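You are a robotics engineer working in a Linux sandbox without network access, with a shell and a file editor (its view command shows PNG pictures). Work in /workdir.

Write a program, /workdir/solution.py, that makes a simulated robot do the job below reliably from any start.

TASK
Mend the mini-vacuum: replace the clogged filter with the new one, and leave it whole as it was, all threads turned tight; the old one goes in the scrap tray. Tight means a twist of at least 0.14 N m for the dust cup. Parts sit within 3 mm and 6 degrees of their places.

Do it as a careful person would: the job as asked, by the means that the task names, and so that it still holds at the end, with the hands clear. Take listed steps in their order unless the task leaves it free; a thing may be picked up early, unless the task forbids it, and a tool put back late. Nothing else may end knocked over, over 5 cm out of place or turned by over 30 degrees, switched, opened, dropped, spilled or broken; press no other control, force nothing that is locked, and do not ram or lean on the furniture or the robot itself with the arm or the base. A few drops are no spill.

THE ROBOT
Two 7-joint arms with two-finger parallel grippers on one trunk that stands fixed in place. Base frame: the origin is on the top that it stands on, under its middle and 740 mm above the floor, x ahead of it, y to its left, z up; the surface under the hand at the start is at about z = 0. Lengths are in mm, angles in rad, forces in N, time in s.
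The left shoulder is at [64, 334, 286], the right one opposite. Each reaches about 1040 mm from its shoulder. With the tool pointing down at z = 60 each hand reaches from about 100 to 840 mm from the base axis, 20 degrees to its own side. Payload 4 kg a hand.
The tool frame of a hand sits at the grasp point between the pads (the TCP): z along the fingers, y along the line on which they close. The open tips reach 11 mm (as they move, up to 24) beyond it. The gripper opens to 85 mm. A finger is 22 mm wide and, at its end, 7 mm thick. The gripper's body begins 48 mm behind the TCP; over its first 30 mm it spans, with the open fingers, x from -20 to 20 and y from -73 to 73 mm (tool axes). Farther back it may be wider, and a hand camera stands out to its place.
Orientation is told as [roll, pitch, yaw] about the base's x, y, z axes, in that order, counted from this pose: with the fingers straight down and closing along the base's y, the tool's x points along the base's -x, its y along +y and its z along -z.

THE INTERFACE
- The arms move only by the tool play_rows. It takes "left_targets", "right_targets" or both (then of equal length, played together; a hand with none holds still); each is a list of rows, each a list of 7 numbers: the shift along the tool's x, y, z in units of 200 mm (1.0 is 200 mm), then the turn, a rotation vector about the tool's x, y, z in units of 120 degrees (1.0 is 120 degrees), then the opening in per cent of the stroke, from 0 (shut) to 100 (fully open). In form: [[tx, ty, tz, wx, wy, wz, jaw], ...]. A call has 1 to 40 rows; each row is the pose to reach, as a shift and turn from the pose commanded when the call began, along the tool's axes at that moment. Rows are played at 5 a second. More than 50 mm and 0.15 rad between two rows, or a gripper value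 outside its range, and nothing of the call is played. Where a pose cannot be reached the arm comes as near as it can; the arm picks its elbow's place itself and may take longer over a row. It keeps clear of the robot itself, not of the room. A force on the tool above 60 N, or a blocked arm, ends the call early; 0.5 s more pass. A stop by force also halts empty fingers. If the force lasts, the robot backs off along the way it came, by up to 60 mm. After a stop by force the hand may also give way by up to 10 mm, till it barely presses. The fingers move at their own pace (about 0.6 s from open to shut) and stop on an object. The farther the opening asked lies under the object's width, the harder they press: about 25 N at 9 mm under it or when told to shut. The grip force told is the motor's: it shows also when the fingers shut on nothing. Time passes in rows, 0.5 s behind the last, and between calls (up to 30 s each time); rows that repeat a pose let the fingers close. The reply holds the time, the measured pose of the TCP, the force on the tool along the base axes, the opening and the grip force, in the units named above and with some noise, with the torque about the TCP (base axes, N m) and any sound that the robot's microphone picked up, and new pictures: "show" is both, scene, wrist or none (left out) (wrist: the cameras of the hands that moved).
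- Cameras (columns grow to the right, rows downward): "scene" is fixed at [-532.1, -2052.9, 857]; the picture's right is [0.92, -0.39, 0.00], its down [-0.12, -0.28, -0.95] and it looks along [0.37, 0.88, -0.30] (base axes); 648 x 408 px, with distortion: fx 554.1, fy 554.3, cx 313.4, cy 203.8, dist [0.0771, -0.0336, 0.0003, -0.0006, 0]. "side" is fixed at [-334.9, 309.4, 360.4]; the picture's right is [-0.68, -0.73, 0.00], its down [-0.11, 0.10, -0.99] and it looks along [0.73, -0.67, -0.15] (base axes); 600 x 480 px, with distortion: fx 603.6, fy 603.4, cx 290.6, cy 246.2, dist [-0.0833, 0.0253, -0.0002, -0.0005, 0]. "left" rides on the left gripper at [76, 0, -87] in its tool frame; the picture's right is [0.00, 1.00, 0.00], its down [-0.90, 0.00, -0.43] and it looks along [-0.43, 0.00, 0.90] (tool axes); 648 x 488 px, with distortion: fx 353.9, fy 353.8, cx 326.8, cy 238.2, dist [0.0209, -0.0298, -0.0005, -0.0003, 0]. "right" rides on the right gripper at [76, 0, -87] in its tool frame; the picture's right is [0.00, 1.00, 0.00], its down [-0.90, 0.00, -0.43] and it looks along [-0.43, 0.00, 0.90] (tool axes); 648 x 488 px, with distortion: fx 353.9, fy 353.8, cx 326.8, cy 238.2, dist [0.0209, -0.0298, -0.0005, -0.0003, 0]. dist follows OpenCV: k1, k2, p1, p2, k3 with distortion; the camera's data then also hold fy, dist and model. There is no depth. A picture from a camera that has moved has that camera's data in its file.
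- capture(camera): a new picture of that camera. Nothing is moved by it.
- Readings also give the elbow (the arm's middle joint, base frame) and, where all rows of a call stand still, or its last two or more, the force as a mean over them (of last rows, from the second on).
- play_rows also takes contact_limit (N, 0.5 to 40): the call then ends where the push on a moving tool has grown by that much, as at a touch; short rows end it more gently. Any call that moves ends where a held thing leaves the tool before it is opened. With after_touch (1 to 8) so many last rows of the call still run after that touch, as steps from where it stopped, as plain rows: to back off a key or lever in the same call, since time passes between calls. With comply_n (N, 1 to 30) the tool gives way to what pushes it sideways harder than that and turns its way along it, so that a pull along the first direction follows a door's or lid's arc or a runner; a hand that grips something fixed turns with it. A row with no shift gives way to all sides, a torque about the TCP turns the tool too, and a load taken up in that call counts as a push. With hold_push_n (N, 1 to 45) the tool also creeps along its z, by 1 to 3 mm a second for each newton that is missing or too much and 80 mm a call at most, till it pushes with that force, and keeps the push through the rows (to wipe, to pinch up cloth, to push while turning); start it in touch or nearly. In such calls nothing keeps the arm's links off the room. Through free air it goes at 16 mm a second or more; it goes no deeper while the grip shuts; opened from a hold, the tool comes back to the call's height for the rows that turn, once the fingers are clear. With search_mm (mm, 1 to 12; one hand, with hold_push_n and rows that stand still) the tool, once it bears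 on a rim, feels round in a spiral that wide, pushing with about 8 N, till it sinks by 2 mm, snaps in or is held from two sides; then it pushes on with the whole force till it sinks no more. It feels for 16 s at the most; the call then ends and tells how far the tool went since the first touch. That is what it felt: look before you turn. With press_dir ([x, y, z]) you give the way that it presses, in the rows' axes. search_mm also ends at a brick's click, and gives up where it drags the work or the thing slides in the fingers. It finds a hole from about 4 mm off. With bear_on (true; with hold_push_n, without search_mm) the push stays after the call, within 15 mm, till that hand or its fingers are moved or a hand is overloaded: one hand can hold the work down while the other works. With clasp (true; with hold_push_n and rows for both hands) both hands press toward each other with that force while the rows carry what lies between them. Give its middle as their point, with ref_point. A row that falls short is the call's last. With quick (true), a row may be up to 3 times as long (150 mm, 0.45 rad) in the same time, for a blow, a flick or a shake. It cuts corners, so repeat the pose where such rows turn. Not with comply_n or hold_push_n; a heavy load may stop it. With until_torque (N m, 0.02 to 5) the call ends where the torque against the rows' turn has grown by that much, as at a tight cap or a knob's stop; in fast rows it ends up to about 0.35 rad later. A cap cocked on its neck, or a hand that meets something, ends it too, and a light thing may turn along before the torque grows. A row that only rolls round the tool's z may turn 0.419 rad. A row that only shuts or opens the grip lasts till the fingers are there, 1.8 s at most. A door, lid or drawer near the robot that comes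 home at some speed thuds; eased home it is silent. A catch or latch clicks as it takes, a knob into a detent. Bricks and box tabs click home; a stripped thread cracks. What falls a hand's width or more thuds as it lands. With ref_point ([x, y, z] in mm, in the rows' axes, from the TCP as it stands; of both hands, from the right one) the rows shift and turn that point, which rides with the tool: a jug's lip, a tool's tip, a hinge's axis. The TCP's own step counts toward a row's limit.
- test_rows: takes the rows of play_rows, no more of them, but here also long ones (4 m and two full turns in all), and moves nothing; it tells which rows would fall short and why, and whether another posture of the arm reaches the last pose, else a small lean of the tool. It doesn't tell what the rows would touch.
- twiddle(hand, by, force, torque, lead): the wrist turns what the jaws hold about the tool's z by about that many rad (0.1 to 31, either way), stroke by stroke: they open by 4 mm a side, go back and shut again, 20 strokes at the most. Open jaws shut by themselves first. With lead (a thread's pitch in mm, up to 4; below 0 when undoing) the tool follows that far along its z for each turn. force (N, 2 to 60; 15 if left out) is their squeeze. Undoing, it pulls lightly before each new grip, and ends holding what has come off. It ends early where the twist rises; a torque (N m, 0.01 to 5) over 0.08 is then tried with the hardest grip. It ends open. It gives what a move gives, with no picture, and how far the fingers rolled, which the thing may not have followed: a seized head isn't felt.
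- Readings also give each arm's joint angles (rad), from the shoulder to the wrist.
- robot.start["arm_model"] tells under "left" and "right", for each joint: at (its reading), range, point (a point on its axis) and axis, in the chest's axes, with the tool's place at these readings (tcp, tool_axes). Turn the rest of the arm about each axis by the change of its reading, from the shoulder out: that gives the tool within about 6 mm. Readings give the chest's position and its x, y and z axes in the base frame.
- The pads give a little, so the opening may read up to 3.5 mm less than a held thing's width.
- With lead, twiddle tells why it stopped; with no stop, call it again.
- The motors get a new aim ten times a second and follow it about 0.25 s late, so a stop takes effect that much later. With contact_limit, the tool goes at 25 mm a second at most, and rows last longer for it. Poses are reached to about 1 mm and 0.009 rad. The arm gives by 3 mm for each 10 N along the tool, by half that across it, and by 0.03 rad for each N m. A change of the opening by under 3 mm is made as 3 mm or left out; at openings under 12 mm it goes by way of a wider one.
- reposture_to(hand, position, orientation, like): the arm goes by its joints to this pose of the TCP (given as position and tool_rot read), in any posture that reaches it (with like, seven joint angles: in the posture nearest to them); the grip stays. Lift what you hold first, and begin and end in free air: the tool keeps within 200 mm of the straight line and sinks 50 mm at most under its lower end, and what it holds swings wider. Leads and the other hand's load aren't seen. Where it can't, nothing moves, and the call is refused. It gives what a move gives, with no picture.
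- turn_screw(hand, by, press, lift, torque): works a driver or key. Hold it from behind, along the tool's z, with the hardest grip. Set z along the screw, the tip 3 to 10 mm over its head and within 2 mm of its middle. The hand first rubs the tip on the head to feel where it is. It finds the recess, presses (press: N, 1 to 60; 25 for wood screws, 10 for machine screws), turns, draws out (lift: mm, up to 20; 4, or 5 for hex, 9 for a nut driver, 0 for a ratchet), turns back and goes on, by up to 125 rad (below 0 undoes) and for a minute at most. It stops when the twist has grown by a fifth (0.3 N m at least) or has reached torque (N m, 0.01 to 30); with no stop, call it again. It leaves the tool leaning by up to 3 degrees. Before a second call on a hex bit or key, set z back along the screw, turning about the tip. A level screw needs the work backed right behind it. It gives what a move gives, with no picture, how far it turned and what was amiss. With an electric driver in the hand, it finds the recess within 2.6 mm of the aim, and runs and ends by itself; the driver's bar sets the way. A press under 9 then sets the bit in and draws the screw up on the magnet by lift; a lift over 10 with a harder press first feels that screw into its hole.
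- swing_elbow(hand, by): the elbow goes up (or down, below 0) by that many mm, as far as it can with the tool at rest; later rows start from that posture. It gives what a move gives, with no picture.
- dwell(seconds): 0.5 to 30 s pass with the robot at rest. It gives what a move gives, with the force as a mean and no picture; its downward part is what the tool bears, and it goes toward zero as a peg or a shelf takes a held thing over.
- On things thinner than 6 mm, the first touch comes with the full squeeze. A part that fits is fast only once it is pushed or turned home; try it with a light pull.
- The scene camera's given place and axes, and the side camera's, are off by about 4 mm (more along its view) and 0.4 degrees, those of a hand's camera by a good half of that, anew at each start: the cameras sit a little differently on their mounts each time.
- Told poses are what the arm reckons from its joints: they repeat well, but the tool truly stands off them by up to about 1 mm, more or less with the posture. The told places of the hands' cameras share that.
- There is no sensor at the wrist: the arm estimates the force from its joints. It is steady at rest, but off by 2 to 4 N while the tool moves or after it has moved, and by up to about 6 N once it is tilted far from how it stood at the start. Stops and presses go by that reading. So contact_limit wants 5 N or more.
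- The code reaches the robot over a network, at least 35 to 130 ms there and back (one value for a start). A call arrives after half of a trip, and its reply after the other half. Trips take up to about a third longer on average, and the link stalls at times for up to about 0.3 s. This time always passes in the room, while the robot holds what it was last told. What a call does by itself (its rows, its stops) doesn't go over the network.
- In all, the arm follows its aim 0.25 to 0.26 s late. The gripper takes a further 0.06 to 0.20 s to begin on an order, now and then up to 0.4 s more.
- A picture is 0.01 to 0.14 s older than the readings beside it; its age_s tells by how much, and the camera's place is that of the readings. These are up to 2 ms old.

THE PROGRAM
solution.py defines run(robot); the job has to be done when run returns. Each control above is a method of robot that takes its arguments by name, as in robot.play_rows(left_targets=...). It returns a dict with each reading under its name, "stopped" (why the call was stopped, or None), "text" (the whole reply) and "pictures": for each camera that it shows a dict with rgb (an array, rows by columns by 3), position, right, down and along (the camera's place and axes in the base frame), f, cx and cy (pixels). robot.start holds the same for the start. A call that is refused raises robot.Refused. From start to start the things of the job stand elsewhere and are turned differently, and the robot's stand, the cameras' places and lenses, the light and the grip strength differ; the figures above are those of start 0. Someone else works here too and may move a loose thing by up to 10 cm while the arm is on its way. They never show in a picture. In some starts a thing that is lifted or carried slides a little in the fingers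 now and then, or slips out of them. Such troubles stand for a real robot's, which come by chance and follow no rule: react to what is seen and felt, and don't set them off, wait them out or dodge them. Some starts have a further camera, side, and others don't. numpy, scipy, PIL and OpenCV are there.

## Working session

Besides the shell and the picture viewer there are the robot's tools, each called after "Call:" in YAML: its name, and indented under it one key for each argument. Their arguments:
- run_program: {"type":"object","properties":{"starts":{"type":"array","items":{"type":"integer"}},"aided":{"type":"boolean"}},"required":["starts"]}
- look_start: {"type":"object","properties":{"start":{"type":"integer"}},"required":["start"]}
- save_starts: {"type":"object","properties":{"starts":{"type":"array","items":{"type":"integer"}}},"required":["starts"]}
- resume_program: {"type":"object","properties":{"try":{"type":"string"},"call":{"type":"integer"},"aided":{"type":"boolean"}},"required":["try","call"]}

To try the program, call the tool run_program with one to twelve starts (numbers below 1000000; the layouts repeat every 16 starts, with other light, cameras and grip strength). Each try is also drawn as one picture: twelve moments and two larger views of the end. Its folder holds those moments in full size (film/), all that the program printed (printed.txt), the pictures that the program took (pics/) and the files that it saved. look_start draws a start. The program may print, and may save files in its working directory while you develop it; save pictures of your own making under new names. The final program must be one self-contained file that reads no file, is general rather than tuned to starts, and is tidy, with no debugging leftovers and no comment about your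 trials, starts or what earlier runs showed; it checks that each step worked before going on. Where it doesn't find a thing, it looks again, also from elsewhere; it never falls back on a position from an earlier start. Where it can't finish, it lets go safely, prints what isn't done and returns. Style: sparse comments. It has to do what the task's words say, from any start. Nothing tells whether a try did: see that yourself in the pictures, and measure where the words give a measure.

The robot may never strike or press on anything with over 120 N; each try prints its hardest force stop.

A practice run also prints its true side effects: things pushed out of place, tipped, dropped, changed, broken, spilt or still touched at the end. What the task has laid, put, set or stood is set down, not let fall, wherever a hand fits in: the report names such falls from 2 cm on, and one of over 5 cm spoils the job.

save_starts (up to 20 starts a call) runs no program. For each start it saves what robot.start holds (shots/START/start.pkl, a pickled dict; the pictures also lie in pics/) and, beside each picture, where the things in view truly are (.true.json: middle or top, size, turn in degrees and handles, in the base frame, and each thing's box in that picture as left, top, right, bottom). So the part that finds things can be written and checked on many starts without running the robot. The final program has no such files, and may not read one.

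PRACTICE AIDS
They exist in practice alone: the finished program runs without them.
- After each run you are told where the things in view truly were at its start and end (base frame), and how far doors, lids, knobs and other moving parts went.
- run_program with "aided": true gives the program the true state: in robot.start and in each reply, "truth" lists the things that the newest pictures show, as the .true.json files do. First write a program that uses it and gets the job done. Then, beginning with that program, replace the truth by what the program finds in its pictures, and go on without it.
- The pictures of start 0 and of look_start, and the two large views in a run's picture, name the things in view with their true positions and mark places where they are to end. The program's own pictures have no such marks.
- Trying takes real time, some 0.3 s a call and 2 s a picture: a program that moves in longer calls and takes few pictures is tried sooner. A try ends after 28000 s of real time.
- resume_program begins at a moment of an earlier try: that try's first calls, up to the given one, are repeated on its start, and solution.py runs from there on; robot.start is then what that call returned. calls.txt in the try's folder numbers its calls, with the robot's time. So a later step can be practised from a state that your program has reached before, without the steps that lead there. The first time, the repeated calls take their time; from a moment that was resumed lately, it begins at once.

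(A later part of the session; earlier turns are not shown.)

```bash
cd /workdir && cat src/sight.py src/parts.py
```

```text
# Hue as log(r/g) and log(b/g) with its leeway, then the range of brightness; the bare table is (0, 0) and 1.
COLOURS = {"white": (-0.03, 0.07, 0.04, 0.3, 9), "pale": (-0.02, 0.05, 0.045, 0.3, 9), "tan": (0.05, -0.05, 0.05, 0.2, 0.95),
           "brown": (0.11, -0.1, 0.15, 0, 0.33), "dark": (-0.05, 0.11, 0.13, 0, 0.52),
           "orange": (0.53, -0.4, 0.22, 0, 9), "blue": (-0.57, 0.6, 0.3, 0, 9), "red": (0.8, 0, 0.3, 0, 9),
           "table": (0, 0, 0.04, 0.4, 9)}


def camera_axes(picture):
    return np.array([picture[key] for key in ("right", "down", "along")], float).T


def table_colour(pictures):
    pixels = np.vstack([cv2.blur(p["rgb"], (3, 3))[:300:4, ::4].reshape(-1, 3) for p in pictures]) + 1.0
    hue = np.log(pixels[:, ::2] / pixels[:, 1:2])
    keep = (abs(hue) < 0.35).all(1) & (pixels[:, 1] > np.percentile(pixels[:, 1], 40))
    for leeway in (0.06, 0.03):
        keep &= (abs(hue - np.median(hue[keep], 0)) < leeway).all(1)
    return np.median(pixels[keep], 0)


def sample(image, pixels):
    flat = pixels.reshape(-1, pixels.shape[-2], 2).astype(np.float32)
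    return cv2.remap(image, flat, None, cv2.INTER_LINEAR).reshape(pixels.shape[:-1] + image.shape[2:])


class View:
    """A picture from a hand's camera, with maps of its edges and colours."""

    def __init__(self, picture, mount, opening):
        self.picture, self.opening, self.maps = picture, opening, {}
        self.told = camera_axes(picture)
        self.tool = self.told @ mount[1].T
        self.tcp = picture["position"] - self.tool @ mount[0]
        self.correct(np.zeros(6))

    def correct(self, error):
        """Correct the camera's told place by a shift and a turn in its own axes."""
        self.eye = self.picture["position"] + self.told @ error[:3]
        self.frame = self.told @ Rotation.from_rotvec(error[3:]).as_matrix()

    def project(self, points):
        p = self.picture
        local = (points - self.eye) @ self.frame
        x, y = np.moveaxis(np.clip(local[..., :2] / np.maximum(local[..., 2:], 1), -1.3, 1.3), -1, 0)
        k1, k2, p1, p2, k3 = p["dist"]
        square = x * x + y * y
        gain = 1 + square * (k1 + square * (k2 + square * k3))
        return np.stack([p["f"] * (x * gain + 2 * p1 * x * y + p2 * (square + 2 * x * x)) + p["cx"],
                         p["fy"] * (y * gain + 2 * p2 * x * y + p1 * (square + 2 * y * y)) + p["cy"]], -1)

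    def develop(self, white):
        light = np.log(self.picture["rgb"].astype(np.float32) / white.astype(np.float32) + 0.25)
        grey = light.mean(-1)
        tensor = 0
        for channel, blur in ((grey, 0.9), (1.5 * (light[..., 0] - grey), 1.3), (1.5 * (light[..., 2] - grey), 1.3)):
            dy, dx = np.gradient(cv2.GaussianBlur(channel, (0, 0), blur))
            tensor = tensor + np.dstack([dx * dx - dy * dy, 2 * dx * dy, dx * dx + dy * dy])
        self.edges = tensor[..., :2] / (cv2.dilate(tensor[..., 2], np.ones((5, 5))) + 0.013 ** 2)[..., None]
        smooth = cv2.GaussianBlur(self.picture["rgb"].astype(np.float32), (0, 0), 1.2) / white.astype(np.float32) + 0.01
        self.hue, self.brightness = np.log(smooth[..., ::2] / smooth[..., 1:2]), smooth[..., 1]
        self.clear = self.beside_fingers()

    def beside_fingers(self):
        clear = np.zeros(self.brightness.shape, np.float32)
        clear[3:-40, 3:-3] = 1
        half, tip = self.opening / 2, fingertip(self.opening)
        boxes = [(11.5, (half, half + 9), (tip - 40, tip)), (12, (half + 6, half + 15), (tip - 50, tip - 9)),
                 (20, (half + 3, half + 26), (tip - 62, tip - 38)), (20, (half / 2 + 6, half / 2 + 48), (-80, tip - 56))]
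        for side in (-1, 1):
            for width, ys, zs in boxes:
                corners = np.array([(x, side * y, z) for x in (-width, width) for y in ys for z in zs])
                outline = cv2.convexHull(self.project(self.tcp + corners @ self.tool.T).round().astype(np.int32))
                cv2.fillConvexPoly(clear, outline, 0)
        return cv2.erode(clear, np.ones((3, 3)))

    def colour(self, name):
        if name not in self.maps:
            red, blue, leeway, least, most = COLOURS[name]
            off = np.hypot(self.hue[..., 0] - red, self.hue[..., 1] - blue) / leeway
            lit = np.clip(np.minimum(self.brightness - least + 0.1, most + 0.1 - self.brightness) * 10, 0, 1)
            self.maps[name] = (lit / (1 + off ** 6)).astype(np.float32)
        return self.maps[name]

    def soft_edges(self, blur):
        if blur and blur not in self.maps:
            self.maps[blur] = cv2.GaussianBlur(self.edges, (0, 0), blur) * float(np.hypot(1, blur))
        return self.maps[blur] if blur else self.edges


class Lathe:
    """The look of a round thing. Its profile runs from the middle of the top round the outside; each row gives
    a ring's radius, height and weight as an edge, then the colour and outline weight of the face after it."""

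    def __init__(self, *profile, oval=(1, 1)):
        self.stretch = np.r_[oval, 1]
        corners = np.array([row[:2] for row in profile], float)
        run = np.diff(corners, axis=0)
        normals = unit(np.c_[-run[:, 1], run[:, 0]])
        rings, outlines, patches = [], [], []
        for i, (radius, height, weight, colour, outline) in enumerate(profile):
            before, after = normals[max(i - 1, 0)], normals[min(i, len(normals) - 1)]
            if weight:
                rings += [(radius, height, angle, weight, *before, *after) for angle in np.arange(-174, 180, 12) * DEG]
            if outline:
                count = int(np.clip(np.linalg.norm(run[i]) / 6, 1, 6))
                outlines += [(*(corners[i] + run[i] * (k + 0.5) / count), side, outline, *after)
                             for k in range(count) for side in (-1, 1)]
            if colour:
                patches += [(*(corners[i] + run[i] * share), angle, list(COLOURS).index(colour), *after)
                            for share in (0.3, 0.75) for angle in np.arange(-160, 180, 40) * DEG]
        self.rings, self.outlines, self.patches = (np.array(rows, float).T for rows in (rings, outlines, patches))

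    def seen_from(self, feet, ups, eye):
        """The eye's place beside each placement, a map into the base frame, and how squarely faces are seen."""
        rise = dot(eye - feet, ups)[:, None]
        toward = eye - feet - rise * ups
        out = np.linalg.norm(toward, axis=1)[:, None] + 1e-6
        frames = np.stack([unit(toward), np.cross(ups, unit(toward)), ups], 1)

        def place(x, y, z):
            return np.stack(np.broadcast_arrays(x, y, z + 0 * out), -1) * self.stretch @ frames

        def facing(r, h, angle, nr, nh):
            return (nr * (out * np.cos(angle) - r) + nh * (rise - h)) / np.hypot(out, rise - h)

        return out, rise, place, facing

    def edges(self, feet, ups, eye):
        """For each placement: points on its edges, their directions and their weights."""
        out, rise, place, facing = self.seen_from(feet, ups, eye)
        r, h, angle, weight, *normals = self.rings
        front = np.maximum(facing(r, h, angle, *normals[:2]), facing(r, h, angle, *normals[2:]))
        rings = (place(r * np.cos(angle), r * np.sin(angle), h), place(-np.sin(angle), np.cos(angle), 0),
                 weight * np.clip(front * 12, 0, 1))
        r, h, side, weight, nr, nh = self.outlines
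        cos = (r - nh / nr * (rise - h)) / out
        sin = side * np.sqrt(np.maximum(1 - cos ** 2, 0))
        outlines = place(r * cos, r * sin, h), place(nh * cos, nh * sin, -nr), weight * (abs(cos) < 0.9)
        points, tangents, weights = (np.hstack(pair) for pair in zip(rings, outlines))
        return feet[:, None] + points, tangents, weights

    def spots(self, feet, ups, eye):
        """For each placement: points on its faces, their colours and their weights."""
        _, _, place, facing = self.seen_from(feet, ups, eye)
        r, h, angle, colour, nr, nh = self.patches
        return (feet[:, None] + place(r * np.cos(angle), r * np.sin(angle), h), colour.astype(int),
                np.clip(facing(r, h, angle, nr, nh) * 3 - 0.2, 0, 1))


class TrayLook:
    """The rim and the inside of the scrap tray, placed by its middle and the direction of its long side."""

    def edges(self, feet, ways, eye):
        steps = np.linspace(-0.85, 0.85, 12)
        rim = np.array([(60 * s, 50 * side, 30, 1, 0, 0) for s in steps for side in (-1, 1)]
                       + [(60 * side, 50 * s, 30, 0, 1, 0) for s in steps for side in (-1, 1)])
        frames = np.stack([ways, np.cross(UP, ways), 0 * ways + UP], 1)
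        return feet[:, None] + rim[:, :3] @ frames, rim[:, 3:] @ frames, np.ones((len(feet), len(rim)))

    def spots(self, feet, ways, eye):
        inside = np.array([(56 * x, 46 * y, 30) for x in np.linspace(-1, 1, 5) for y in np.linspace(-1, 1, 5)])
        frames = np.stack([ways, np.cross(UP, ways), 0 * ways + UP], 1)
        return feet[:, None] + inside @ frames, np.full(25, list(COLOURS).index("red")), np.ones((len(feet), 25))


def in_sight(view, points, pixels, screens):
    """Whether points are free of the fingers and, going by the first placement, of the screening solids."""
    seen = sample(view.clear, pixels)
    if screens:
        rays = points[0, :, None] + unit(view.eye - points[0])[:, None] * np.arange(3, 150, 4)[:, None]
        seen *= np.min([screen(rays) for screen in screens], (0, 2)) > 0
    return seen


def edge_match(view, look, feet, ups, blur, screens):
    """How well the edges of placements agree with a picture, and the share of them that is in sight."""
    points, tangents, weights = look.edges(feet, ups, view.eye)
    pixels = view.project(points)
    dx, dy = np.moveaxis(unit(view.project(points + 0.5 * tangents) - pixels), -1, 0)
    edge = sample(view.soft_edges(blur), pixels)
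    seen = weights * in_sight(view, points, pixels, screens)
    along = edge[..., 0] * (dy * dy - dx * dx) - 2 * edge[..., 1] * dx * dy
    return dot(seen, along) / (seen.sum(1) + 2), seen.sum(1) / weights.sum(1)


def colour_match(view, look, feet, ups, screens=()):
    points, colours, weights = look.spots(feet, ups, view.eye)
    pixels = view.project(points)
    seen = weights * in_sight(view, points, pixels, screens)
    agree = sum(dot(seen[:, colours == c], sample(view.colour(list(COLOURS)[c]), pixels[:, colours == c]))
                for c in set(colours))
    return agree / (seen.sum(1) + 0.5)


def best_views(scores):
    """Of several views, the worst third may have had something in the way."""
    return np.sort(scores, 0)[-((2 * len(scores) + 2) // 3):].mean(0)


def likeness(views, look, feet, ups, blur=0, screens=()):
    """One score for each placement: 0.6 or more for a true match, under 0.4 for chance."""
    scores = []
    for view in views:
        edges, share = edge_match(view, look, feet, ups, blur, screens)
        scores.append((edges + 0.15) * (colour_match(view, look, feet, ups, screens) + 0.3) * np.minimum(share / 0.3, 1))
    return best_views(scores)


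def fit(views, look, foot, up, shifts, turns=(), pivot=None, screens=()):
    """The best placement near a guess, within about these shifts and these turns round a pivot; and its score."""
    ways = np.vstack([np.c_[shifts, np.zeros((len(shifts), 3))]] + [np.r_[0, 0, 0, turn] for turn in turns])
    pivot = foot if pivot is None else pivot
    reach = np.linalg.norm(shifts, axis=1).max() * views[0].picture["f"] / np.linalg.norm(views[0].eye - foot)
    dice, count = np.random.default_rng(1), 100 * len(ways)
    elite, scatter = np.zeros((1, len(ways))), np.eye(len(ways)) * 0.6
    while True:
        parents = elite[(dice.random(count) ** 2 * len(elite)).astype(int)]
        tries = np.vstack([elite, parents + dice.normal(size=parents.shape) @ scatter])
        moves = tries @ ways
        turned = Rotation.from_rotvec(moves[:, 3:])
        feet, ups = pivot + turned.apply(foot - pivot) + moves[:, :3], turned.apply(up)
        gap = reach / count ** (1 / len(ways))
        scores = likeness(views, look, feet, ups, 3 if gap > 6 else 1.5 if gap > 2.5 else 0, screens)
        order = np.argsort(0.02 * dot(tries, tries) - scores)
        if reach < 0.8:
            return feet[order[0]], ups[order[0]], scores[order[0]]
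        elite = tries[order[:count // 16]]
        spread = 0.1 * scatter.T @ scatter + 0.25 * np.cov(elite.T)
        scatter, reach = np.linalg.cholesky(spread).T, reach * 0.55


def across(axis):
    """Two directions square to an axis and to each other."""
    return np.linalg.svd(axis[None])[2][1:]


def search(views, look, feet, ups, middle=0.0, screens=(), free=False):
    """The best of many placements, refined on its level or freely; middle is where along its axis the thing turns."""
    ups = np.broadcast_to(ups, feet.shape)
    batches = np.array_split(np.arange(len(feet)), len(feet) // 4000 + 1)
    hues = np.concatenate([best_views([colour_match(view, look, feet[i], ups[i]) for view in views]) for i in batches])
    keep = np.argsort(-hues)[:4000]
    keep = keep[hues[keep] > 0.25]
    found = [(None, None, 0.0)]
    if len(keep):
        feet, ups = feet[keep], ups[keep]
        scores = likeness(views, look, feet, ups, 1.5)
        for _ in range(3 if free else 8):
            best = np.argmax(scores)
            if scores[best] < 0.4 * found[-1][2] or scores[best] <= 0:
                break
            turns = 0.2 * across(ups[best]) if free else [0.15 * UP] if abs(ups[best, 2]) < 0.9 else []
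            found.append(fit(views, look, feet[best], ups[best], 5 * np.eye(3)[:2 + free], turns,
                             feet[best] + middle * ups[best], screens))
            found.sort(key=lambda placement: placement[2])
            scores[(np.linalg.norm(feet - feet[best], axis=1) < 12) & (ups @ ups[best] > 0.9)] = 0
    return found[-1]


STAND, TABLE, FLAT, TRAY, HAND, PERCHED = "stand", "table", "flat", "tray", "hand", "perched"
CUP_SEAT, NECK, TRAY_FLOOR = 118.0, 129.0, 4.0
PITCH, TURNS = 4.0, 1.5

CUP_LOOK = Lathe((0, 131, 0, None, 0), (8, 131, 0, "dark", 0), (16.2, 100, 0, "dark", 0.5), (16.2, 87.5, 0.3, "dark", 0),
                 (28.2, 77.3, 1.5, None, 0.3), (28.2, 17, 0.5, None, 0.3), (28.2, 0, 0.5, None, 0),
                 (25, 0, 0.3, None, 0), (0, 0, 0, None, 0))
SHROUD_LOOK = Lathe((0, 60, 0, "orange", 0), (19.6, 60, 1, None, 0), (21.5, 58, 1, "orange", 1), (21.5, 50, 1, None, 0.7),
                    (21.5, 8, 0.5, None, 0), (21.5, 0, 1, None, 0), (19.5, 0, 0.3, None, 0), (0, 0, 0, None, 0))
MOTOR_LOOK = Lathe((11, 110, 0, None, 0), (11, 117.6, 1, None, 0), (22, 118, 0.3, None, 0), (22, 129, 1, None, 0),
                   (24.3, 129, 1, None, 0), (24.4, 118, 1, None, 0), (28, 118, 1, "white", 0.5), (28, 80, 0, None, 0))


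def sleeve_look(oval=(1, 1)):
    return Lathe((0, 44, 0, None, 0), (13.6, 44, 1, "blue", 0), (17.55, 44, 1, "blue", 1), (17.55, 0, 1, "blue", 0),
                 (13.6, 0, 1, None, 0), (0, 0, 0, None, 0), oval=oval)


def filter_look(cap, pleats, contrast):
    return Lathe((0, 60, 0, cap, 0), (11.7, 60, 1, None, 0), (13.1, 58.6, 0.7, None, 0), (13, 55, 0.7, pleats, contrast),
                 (13, 12, 0.4, None, 0), (13, 8, 0.7, None, 0), (10.7, 8, 0, None, 0.5), (10.7, 0, 0.7, cap, 0),
                 (0, 0, 0, None, 0))


@dataclass(eq=False)
class Part:
    """A round part: its look and measures, and where it was last seen; without a place it has to be sought."""
    name: str
    look: Lathe
    radius: float
    height: float
    seat: float
    grip: float
    nozzle: float = 0.0
    foot: np.ndarray = None
    axis: np.ndarray = None
    place: str = None
    spin: float = 0.0

    @property
    def length(self):
        return self.height + self.nozzle

    @property
    def gape(self):
        return 2 * self.radius + 18

    @property
    def middle(self):
        return self.foot + self.length / 2 * self.axis

    def solids(self):
        shapes = [cylinder(self.foot, self.radius, self.height, self.axis)]
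        return shapes + ([cylinder(self.foot, 16, self.length, self.axis)] if self.nozzle else [])

    def load(self, foot, axis):
        """Balls along the part."""
        heights = np.linspace(self.radius * 0.7, self.length - self.radius * 0.7, 5)
        return np.c_[foot + heights[:, None] * axis, np.where(heights < self.height, self.radius * 1.15, 20)]


def bench(stand):
    """The stand, and keep-out volumes round its work strip: other stations, leaflets and the wall."""
    x, y = stand
    foot = np.array([x, y, 0.0])
    return [cylinder(foot, 46, 14), cylinder(foot, 38, 52), block(stand, (132, 26, 14)),
            block((x + 40, y + 350), (320, 396, 58)), block((x + 80, y + 209), (178, 80, 88)),
            block((x, y - 435), (400, 400, 58)), block((x + 105, y - 460), (193, 430, 268), ramp=True),
            block((x + 290, y + 170), (193, 1040, 268), ramp=True), block((x + 550, y), (200, 3000, 2000))]


def trunk():
    mast = unit(np.array([-0.25, 0.0, 1.0]))
    return [cylinder(np.zeros(3), 56, 130), cylinder(90 * UP, 45, 900, mast)]


def tray_solid(tray, hollow=False):
    return block(tray[:2], (122, 102, 31), tray[2], hollow=hollow)
```

```bash
cd /workdir && cat src/eyes.py src/plan.py src/dev.py
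```

```text
def grid(centre, reach, step, z=0.0):
    x, y = np.meshgrid(*[np.arange(-reach, reach + 1, step)] * 2)
    return np.c_[centre[0] + x.ravel(), centre[1] + y.ravel(), np.full(x.size, z)]


def headed(points, degrees):
    """Each point with each of these level directions."""
    return np.repeat(points, len(degrees), 0), np.tile(level(degrees * DEG), (len(points), 1))


def disc(feet, radius):
    """Points on the table round each foot."""
    ring = level(np.arange(0, 360, 24) * DEG) * radius
    return feet[:, None] * [1, 1, 0] + np.vstack([ring, ring * 0.55])


class Eyes:
    """What the camera of a hand finds."""

    def __init__(self, robot, hand):
        self.robot, self.hand = robot, hand
        picture = robot.start["pictures"][hand.side]
        self.mount = (picture["position"] - hand.pose[:3]) @ hand.rotation, hand.rotation.T @ camera_axes(picture)
        self.white, self.error = None, np.zeros(6)
        self.table_views, self.offsets = [], []

    def shot(self):
        view = View(self.robot.capture(camera=self.hand.side)["pictures"][self.hand.side], self.mount, self.hand.opening)
        view.correct(self.error)
        return view

    def develop(self, views):
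        if self.white is None:
            self.white = table_colour([view.picture for view in views])
        for view in views:
            view.develop(self.white)
        return views

    def look(self):
        return self.develop([self.shot()])[0]

    def calibrate(self, views, part):
        """Find how the camera sits on its mount, from views of one upright part from all sides; returns its score."""
        mark = part.foot + 77 * UP
        for reach in (5, 2):
            pixels = [view.project(fit([view], part.look, part.foot, UP, reach * LEVEL)[0] + 77 * UP) for view in views]

            def misses(guess):
                point, off = np.r_[guess[6:], mark[2]], []
                for view, pixel in zip(views, pixels):
                    view.correct(guess[:6])
                    off += list((view.project(point) - pixel) * np.linalg.norm(view.eye - point) / view.picture["f"])
                return np.r_[np.array(off) / 0.4, guess[:3] / 1.5, guess[3:6] / (0.17 * DEG)]

            best = least_squares(misses, np.r_[self.error, part.foot[:2]], loss="soft_l1",
                                 x_scale=[1, 1, 1, 0.003, 0.003, 0.003, 1, 1]).x
            self.error, part.foot = best[:6], np.r_[best[6:], part.foot[2]]
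            for view in views:
                view.correct(self.error)
        return likeness(views, part.look, part.foot[None], UP[None])[0]

    def find_tray(self, views, centre):
        foot, way, score = search(views, TrayLook(), *headed(grid(centre, 300, 12), np.arange(0, 180, 12)))
        return np.r_[foot[:2], np.arctan2(way[1], way[0])] if score > 0.5 else None

    def check_tray(self, view, tray, screens):
        """The tray's place as this view shows it, or None if it is not about where it was."""
        foot, way, score = fit([view], TrayLook(), np.r_[tray[:2], 0], level(tray[2]), 6 * LEVEL, [0.06 * UP], None, screens)
        return np.r_[foot[:2], np.arctan2(way[1], way[0])] if score > 0.45 else None

    def bare(self, feet, radius):
        """Whether bare table was seen all round each foot."""
        points = disc(feet, radius)
        seen = [sample(view.colour("table") * view.clear, view.project(points)) for view in self.table_views]
        return (np.sort(seen, 0)[-min(2, len(seen))] > 0.3).mean(1) > 0.9

    def still_bare(self, view, foot, radius, screens):
        points = disc(foot[None], radius)
        pixels = view.project(points)
        seen = in_sight(view, points, pixels, screens)
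        return (seen * (sample(view.colour("table"), pixels) < 0.02)).sum() < 0.3 * seen.sum() + 2

    @property
    def off_centre(self):
        """How far the middle of the jaws lies off the told tool point, along their closing line."""
        return np.median(self.offsets) if self.offsets else 0.0

    def in_hand(self, view, look, held, settled=False):
        """Foot and axis of a held part in the tool frame, and the score; it may have slid since last seen."""
        x, y, z = view.tool.T
        guess = view.tcp + view.tool @ held[0], view.tool @ held[1]
        foot, up, score = fit([view], look, *guess, np.array([1.5 * x, 3 * y, 1.5 * z]), [1.2 * DEG * y], view.tcp)
        if not settled:
            slid = fit([view], look, *guess, np.array([6 * x, 2 * y, 10 * z]), [10 * DEG * y], view.tcp)
            if slid[2] > score + 0.06:
                foot, up, score = slid
        return ((foot - view.tcp) @ view.tool, up @ view.tool), score


YAWS = np.arange(0, 360, 6) * DEG
TILTS = np.array([0, 10, -10, 20, -20, 30, -30, 40, -40, 50, -50]) * DEG
PICK_UP_TILT = -50 * DEG


def spread(points, yaws, tilts):
    """All poses with these TCP points, yaws and tilts."""
    points = np.atleast_2d(points)
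    index, yaw, tilt = (each.ravel() for each in np.meshgrid(np.arange(len(points)), yaws, tilts, indexing="ij"))
    return np.c_[points[index], yaw, tilt]


def slant(in_hand):
    """The tilt of the hand at which a part, held that way, is upright."""
    return np.arctan2(-in_hand[1][0], -in_hand[1][2])


def carrying(feet, yaws, in_hand, lean=0.0):
    """Poses that bring the foot of a held part to these points, with its axis leaning this far toward the yaws."""
    poses = np.c_[feet, yaws, np.full(len(feet), wrap(slant(in_hand) - lean))]
    poses[:, :3] -= axes(poses) @ in_hand[0]
    return poses


def tip_height(poses, opening):
    return poses[..., 2] - fingertip(opening) * np.cos(poses[..., 4]) - 11 * abs(np.sin(poses[..., 4]))


class Planner:
    """What is known of the workplace, and the choice of poses in it."""

    def __init__(self, robot):
        self.left, self.right = Hand(robot, "left"), Hand(robot, "right")
        self.eyes = Eyes(robot, self.right)
        self.cup = Part("dust cup", CUP_LOOK, 28, 86, CUP_SEAT, 85, nozzle=45)
        self.shroud = Part("mesh shroud", SHROUD_LOOK, 21.5, 60, 118, 42)
        self.sleeve = Part("foam sleeve", sleeve_look(), 17.5, 44, 118, 40)
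        self.old = Part("clogged filter", filter_look("tan", "brown", 1), 13, 60, 110, 50)
        self.new = Part("new filter", filter_look("white", "pale", 0.7), 13, 60, 110, 50)
        self.parts = [self.cup, self.shroud, self.sleeve, self.old, self.new]
        self.stand = self.tray = self.held = self.in_hand = None
        self.taken_spots = []

    def settle(self, part, foot, axis):
        """Note where a part is and what it rests on."""
        if part is self.sleeve and axis[2] < -0.5:
            foot, axis = foot + part.height * axis, -axis
        part.foot, part.axis = foot, axis
        if axis[2] > 0.99 and np.linalg.norm(foot[:2] - self.stand) < 6 and abs(foot[2] - part.seat) < 3.5:
            part.place, part.foot, part.axis = STAND, np.r_[foot[:2], part.seat], UP
        elif part.middle[2] > part.length / 2 + 12:
            part.place = PERCHED
        elif self.tray is not None and tray_solid(self.tray)(part.middle * [1, 1, 0]) < -10:
            part.place = TRAY
        else:
            part.place = TABLE

    def things(self, without=(), motor=True):
        """The solids of the vacuum, the tray and the parts."""
        foot = np.r_[self.stand, 0]
        found = [cylinder(foot, 24, NECK), cylinder(foot, 28, 118)] if motor else []
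        if self.tray is not None:
            found.append(tray_solid(self.tray, hollow=True))
        return found + [solid for part in self.parts if part.place and part not in without for solid in part.solids()]

    def solids(self, hand, without=(), other_arm=True, motor=True):
        """All that a hand has to keep clear of."""
        other = self.left if hand is self.right else self.right
        found = trunk() + [cylinder(hand.shoulder * [1, 1, 0], 57, 330)]
        if other_arm:
            found.append(balls(*other.body(other.pose, other.opening)))
        if self.stand is None:
            return found + [block((400, -200), (500, 900, 268))]
        return found + bench(self.stand) + self.taken_spots + self.things([self.held, *without], motor)

    def rate(self, poses, opening, solids, least=5.0):
        """Cost of working at each pose, coming down from above; infinite where it won't do."""
        hand = self.right
        cost = np.maximum(hand.strain(poses), hand.strain(raised(poses, GATE)))
        cost[abs(poses[:, 4]) > 62 * DEG] = np.inf
        fine = np.flatnonzero(np.isfinite(cost))
        for batch in np.array_split(fine, len(fine) // 500 + 1):
            room = np.min([clearance(hand, raised(poses[batch], up), opening, solids) for up in (0, 40, GATE)], 0)
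            cost[batch] += np.where(room < least, np.inf, 3 * np.exp(-np.maximum(room - least, 0) / 9))
        return cost + 2 * poses[:, 4] ** 2 + 0.8 * (abs(poses[:, 4]) > 0.1)

    def rate_on_stand(self, part, poses):
        """Cost of poses on the vacuum's axis, where the fingers work close to the neck."""
        stack = [other for other in self.parts if other.place == STAND] + [part]
        cost = self.rate(poses, part.gape, self.solids(self.right, stack, motor=False), least=0)
        return np.where(tip_height(poses, 2 * part.radius) > NECK + 1, cost, np.inf)

    def grasps(self, part):
        """Poses to grip a part at, with their cost."""
        rise = part.axis[2]
        heading = np.arctan2(part.axis[1], part.axis[0])
        yaws = YAWS if abs(rise) > 0.99 else [heading, heading + np.pi]
        along = part.grip if rise > 0.6 else part.height - part.grip if rise < -0.6 else 0.65 * part.height
        poses = spread(part.foot + along * part.axis, yaws, [0] if part is self.cup and part.place == STAND else TILTS)
        back = -axes(poses)[:, :, 2]
        aside = np.c_[unit(back - (back @ part.axis)[:, None] * part.axis), np.zeros((len(poses), 2))]
        if rise > 0.6:
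            shallow = (poses + 7 * aside)[poses[:, 4] > 0.5]
            extra, poses = np.r_[np.zeros(len(poses)), np.full(len(shallow), 1.5)], np.vstack([poses, shallow])
        else:
            extra, poses = 0, poses + max(27 - part.radius, 8) * aside
        poses[:, :3] -= self.eyes.off_centre * axes(poses)[:, :, 1]
        poses = self.right.unwound(poses)
        if np.linalg.norm(part.middle[:2] - self.stand) < 25:
            cost = self.rate_on_stand(part, poses)
        else:
            cost = self.rate(poses, part.gape, self.solids(self.right, [part]), least=5 if rise > 0.99 else 2)
        return poses, np.where(clearance(self.right, poses, part.gape, part.solids()) > 0, cost + extra, np.inf)

    def free_spots(self, part, reach):
        """Spots of bare table with this much room, and how much each would crowd what is needed later."""
        spots = grid(self.stand + (10, -30), 182, 14)
        apart = np.min([solid(spots + 8 * UP) for solid in self.solids(self.right, [part])], 0)
        apart = np.minimum(apart, tray_solid(self.tray)(spots)) - reach
        keep = (apart > 14) & self.eyes.bare(spots, reach + 2)
        spots, crowding = spots[keep], 2 * np.exp(-apart[keep] / 20)
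        needed = [(other.foot, 9 if other is self.new else 3) for other in self.parts if other.place and other is not part]
        for place, weight in needed + [(self.tray, 5)]:
            crowding += weight * np.exp(-np.linalg.norm(spots[:, :2] - place[:2], axis=1) / 55)
        return spots, crowding

    def placings(self, part, place, in_hand):
        """Poses that set a part, held that way, down in a place, with their cost."""
        hand, yaws, least = self.right, YAWS, 5
        lean = 90 * DEG * np.round(slant(in_hand) / (90 * DEG)) if place == TRAY and abs(slant(in_hand)) > 1 else 0.0
        if place == STAND:
            spots, extra = np.r_[self.stand, part.seat][None], [0]
        elif place == TRAY:
            offsets = np.array([(x, y) for x in (0, -14, 14, -27, 27) for y in (0, -16, 16) if not lean or abs(x) + abs(y) < 15])
            spots = np.r_[self.tray[:2], TRAY_FLOOR] + offsets @ level(self.tray[2] + np.array([0, np.pi / 2]))
            extra = np.linalg.norm(offsets, axis=1) / 30
        else:
            spots, extra = self.free_spots(part, part.radius if place == TABLE else part.length / 2)
            yaws, least = YAWS[::4], 10 if place == TABLE else 2
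            lean = 0.0 if place == TABLE else np.copysign(90 * DEG, slant(in_hand))
        spots, yaws, extra = np.repeat(spots, len(yaws), 0), np.tile(yaws, len(spots)), np.repeat(extra, len(yaws))
        ups = np.sin(lean) * level(yaws) + np.cos(lean) * UP
        feet = spots + (part.radius * abs(np.sin(lean)) + part.length / 2 * abs(np.cos(lean))) * UP - part.length / 2 * ups
        poses = hand.unwound(carrying(feet, yaws, in_hand, lean))
        if place == STAND:
            return poses, self.rate_on_stand(part, poses)
        solids = self.solids(hand, [part])
        if place == FLAT:
            again = np.c_[feet + 0.65 * part.height * ups + 14 * UP, np.arctan2(ups[:, 1], ups[:, 0]), 0 * yaws + PICK_UP_TILT]
            extra = extra + self.rate(hand.unwound(again), part.gape, solids)
        return poses, self.rate(poses, part.gape, solids, least) + extra

    def choose_grasp(self, part, place):
        """Grasps with their cost, which includes that of setting the part down in its next place."""
        poses, cost = self.grasps(part)
        tools = axes(poses)
        feet, ups = np.einsum("nij,ni->nj", tools, part.foot - poses[:, :3]), part.axis @ tools
        kinds = np.unique(np.c_[feet[:, ::2] / 4, ups[:, ::2] * 12].round() + 0.0, axis=0, return_inverse=True)[1].ravel()
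        total, tried = np.full(len(poses), np.inf), set()
        for i in np.argsort(cost):
            if np.isinf(cost[i]) or np.isfinite(total).any() and cost[i] > cost[total.argmin()] + 1.5:
                break
            if kinds[i] not in tried:
                tried.add(kinds[i])
                same = kinds == kinds[i]
                total[same] = cost[same] + self.placings(part, place, (feet[i], ups[i]))[1].min(initial=np.inf)
        return poses, total

    def resting(self, part, centre):
        """Placements on the table or in the tray in which a part may be: upright, upside down, lying."""
        solids = self.solids(self.right, [part], other_arm=False)
        for step, axis in ((4, UP), (4, -UP), (7, None)):
            spots = grid(centre, 280, step)
            spots = spots[np.min([solid(spots + part.radius * UP) for solid in solids], 0) > 0.3 * part.radius]
            if self.tray is not None:
                spots[tray_solid(self.tray)(spots) < 0, 2] = TRAY_FLOOR
            if axis is None:
                spots, ways = headed(spots + part.radius * UP, np.arange(0, 360, 15))
                yield spots - part.length / 2 * ways, ways
            else:
                yield spots + part.length * (axis[2] < 0) * UP, axis

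    def perching(self, part):
        """Placements on top of the motor unit, straight or askew."""
        dice = np.random.default_rng(2)
        ups = unit(UP + dice.normal(size=(20000, 3)) * dice.uniform(0, 0.5, (20000, 1)))
        feet = np.c_[self.stand + dice.normal(size=(20000, 2)) * 6, part.seat + dice.uniform(0, 60, 20000)]
        return feet, ups


# ---------------- dev shim
import json as _json, time as _time, traceback as _tb, sys as _sys, os as _os
DROPS=False
_f1=lambda v:' '.join(f'{x:.1f}' for x in v); _f2=lambda v:' '.join(f'{x:.2f}' for x in v)
class _Log:
    def __init__(s, robot):
        s._r=robot; s.start=robot.start; s.Refused=robot.Refused; s.n=0; s.shots={}; s.was={}; s.t=0; s.job=None; s.drop=None; s.takes=0
    def __getattr__(s, name):
        f=getattr(s._r,name)
        def g(**kw):
            who=[]; fr=_sys._getframe(1)
            while fr is not None and len(who)<12:
                if fr.f_code.co_name not in('play','move','call','g','w','run','shot','look','<listcomp>','<lambda>','can_follow','<module>','_run') and fr.f_code.co_filename==_sys._getframe(0).f_code.co_filename: who.append(fr.f_code.co_name)
                fr=fr.f_back
            who='<'.join(who[:2])
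            if s.drop and name=='play_rows' and 'right_targets' in kw and s.job.held and s.job.held.name.startswith(s.drop[0][0]) and s.takes>=s.drop[0][1] and who.startswith(s.drop[0][2]):
                rows=kw['right_targets']; k=max(1,int(len(rows)*s.drop[0][3])); s.drop.pop(0); print('INJECTED drop at row',k,'of',len(rows),who)
                f(right_targets=[r[:6]+[r[6] if i<k-1 else 100] for i,r in enumerate(rows[:k+1])]); s.n+=2
                r=f(right_targets=[[0,0,0,0,0,0,rows[0][6]]]*2); r['stopped']='the held thing left the tool' if rows[0][6]==0 else None
                if rows[0][6]: s.job.right.read(r); s.job.lose_held()
            else:
                try: r=f(**kw)
                except s.Refused as e:
                    print(f'REFUSED {name} {who}: {e}'); raise
                s.n+=1
            if name=='capture':
                s.shots[s.n]={'who':who,'truth':r.get('truth'),'cam':kw['camera'],'reply':s.last,'error':list(s.job.eyes.error)}
                ch=[]
                for t in r.get('truth') or []:
                    if 'centre' not in t: continue
                    o=s.was.get(t['name']); s.was[t['name']]=t
                    if o is not None and (np.abs(np.subtract(o['centre'],t['centre'])).max()>1.5 or abs(o['tilt']-t['tilt'])>1) and 'cloth' not in t['name'] and ('nozzle' not in t['name'] or t['tilt']>3):
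                        ch.append(f"{t['name']} {[int(x) for x in t['centre']]} y{t['yaw']:.0f} t{t['tilt']}")
                print(f'{s.n} PIC#{len(s.shots)-1} {who}', '; '.join(ch))
            elif name=='test_rows':
                if 'fall short' in r['text']: print(f"{s.n} test {who}: {r['text'][:200]}")
            else:
                h=kw.get('hand') or ('left' if 'left_targets' in kw else 'right'); s.t=r['t']
                s.last={k:v for k,v in r.items() if k.startswith(('left_','right_'))}
                if name=='twiddle': print('   keys',[k for k in r if not k.startswith(('left_','right_'))])
                extra=[x for x in r['text'].split('\n') if not x.startswith(('left_','right_','chest','t:')) and 'joints allow' not in x]
                print(f"{s.n} t{r['t']:.0f} {h[0].upper()} {'' if name=='play_rows' else name} {who} p[{_f1(r[h+'_position'])}] r[{_f2(r[h+'_tool_rot'])}] F[{_f1(r[h+'_ft_force'])}] o{r[h+'_opening']} ff{r[h+'_finger_force']} q7 {r[h+'_joint angles'][6]:.1f}", *[x.replace('the force on the tool changed by as much as was asked','TOUCH').split('; the commanded pose')[0] for x in extra])
            return r
        return g
_L=None; _scores=[]
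def _spy(owner,name,after):
    f=owner[name] if isinstance(owner,dict) else getattr(owner,name)
    def w(*a,**k):
        n=len(_scores); r=None
        try: r=f(*a,**k); return r
        finally:
            try: after(a,r,_scores[n:])
            except Exception as e: print('   spy',name,repr(e))
    owner.__setitem__(name,w) if isinstance(owner,dict) else setattr(owner,name,w)
def _err(p):
    t=_L.was.get(p.name)
    if p.foot is None: return 'none'
    o=f'{p.place} at[{_f1(p.foot)}]'+(f' ax[{_f2(p.axis)}]' if p.axis[2]<.9999 else '')
    if t is None: return o
    return o+f" err[{_f1(p.foot+p.axis*(50 if p.nozzle else p.height/2)-t['centre'])}] t{t['tilt']}"
_spy(globals(),'fit',lambda a,r,s:_scores.append(r[2]))
_spy(globals(),'search',lambda a,r,s:print('   search',len(a[2]),f'{r[2]:.2f}',r[0] is not None and _f1(r[0])+' | '+_f2(r[1])))
_spy(Eyes,'calibrate',lambda a,r,s:print(f'   calib {r:.2f}',_f1(a[0].error*[1,1,1,57.3,57.3,57.3]),_err(a[2])))
_spy(Job,'locate',lambda a,r,s:print('   locate',a[1].name,_f2(s),_err(a[1])))
_spy(Job,'find',lambda a,r,s:print('   find',a[1].name,r,_err(a[1])))
_spy(Job,'watch_held',lambda a,r,s:print('   held',a[0].held and a[0].held.name,_f2(s),f'in[{_f1(a[0].in_hand[0])}] slant{slant(a[0].in_hand)/DEG:.1f}',a[0].held and _err(a[0].held)))
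_spy(Job,'sight_seat',lambda a,r,s:print('   seat',_f2(s),_f1(r-np.r_[a[0].stand,r[2]])))
_spy(Job,'insert',lambda a,r,s:print('   insert',a[0].held and a[0].held.name,r,'off',_f1(a[0].right.pose[:3]-a[1][:3])))
_spy(Job,'lower',lambda a,r,s:print('   lower',r,'off',_f1(a[0].right.pose[:3]-a[1][:3])))
_spy(Job,'twist',lambda a,r,s:print(f'   twist {a[1]/DEG:.0f} -> {r/DEG:.0f}'))
_spy(Job,'grasp',lambda a,r,s:setattr(_L,'takes',_L.takes+1))
_spy(Job,'__init__',lambda a,r,s:setattr(_L,'job',a[0]))
_run=run
def run(robot):
    global _L
    _L=L=_Log(robot); t0=_time.time(); c0=_time.process_time(); out=_sys.stdout; _sys.stdout=open('log.txt','w',1); err=''
    if DROPS:
        dice=np.random.default_rng(); L.drop=DROPS(dice); print('   plan',L.drop)
    try: _run(L)
    except Exception as e:
        _tb.print_exc(file=_sys.stdout); err=repr(e)[:150]
    _json.dump(L.shots,open('shots.json','w'))
    _sys.stdout.close(); _sys.stdout=out
    said=[x.strip().replace('Trying again: ','')[:70] for x in open('log.txt') if x.startswith(('Try','Not','Done','INJ'))]
    print(f'calls {L.n} sim {L.t:.0f} real {_time.time()-t0:.0f} cpu {_time.process_time()-c0:.0f}',err,' | '.join(x[:5] if x[:4]=='Done' else x for x in said[-6:]))
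```

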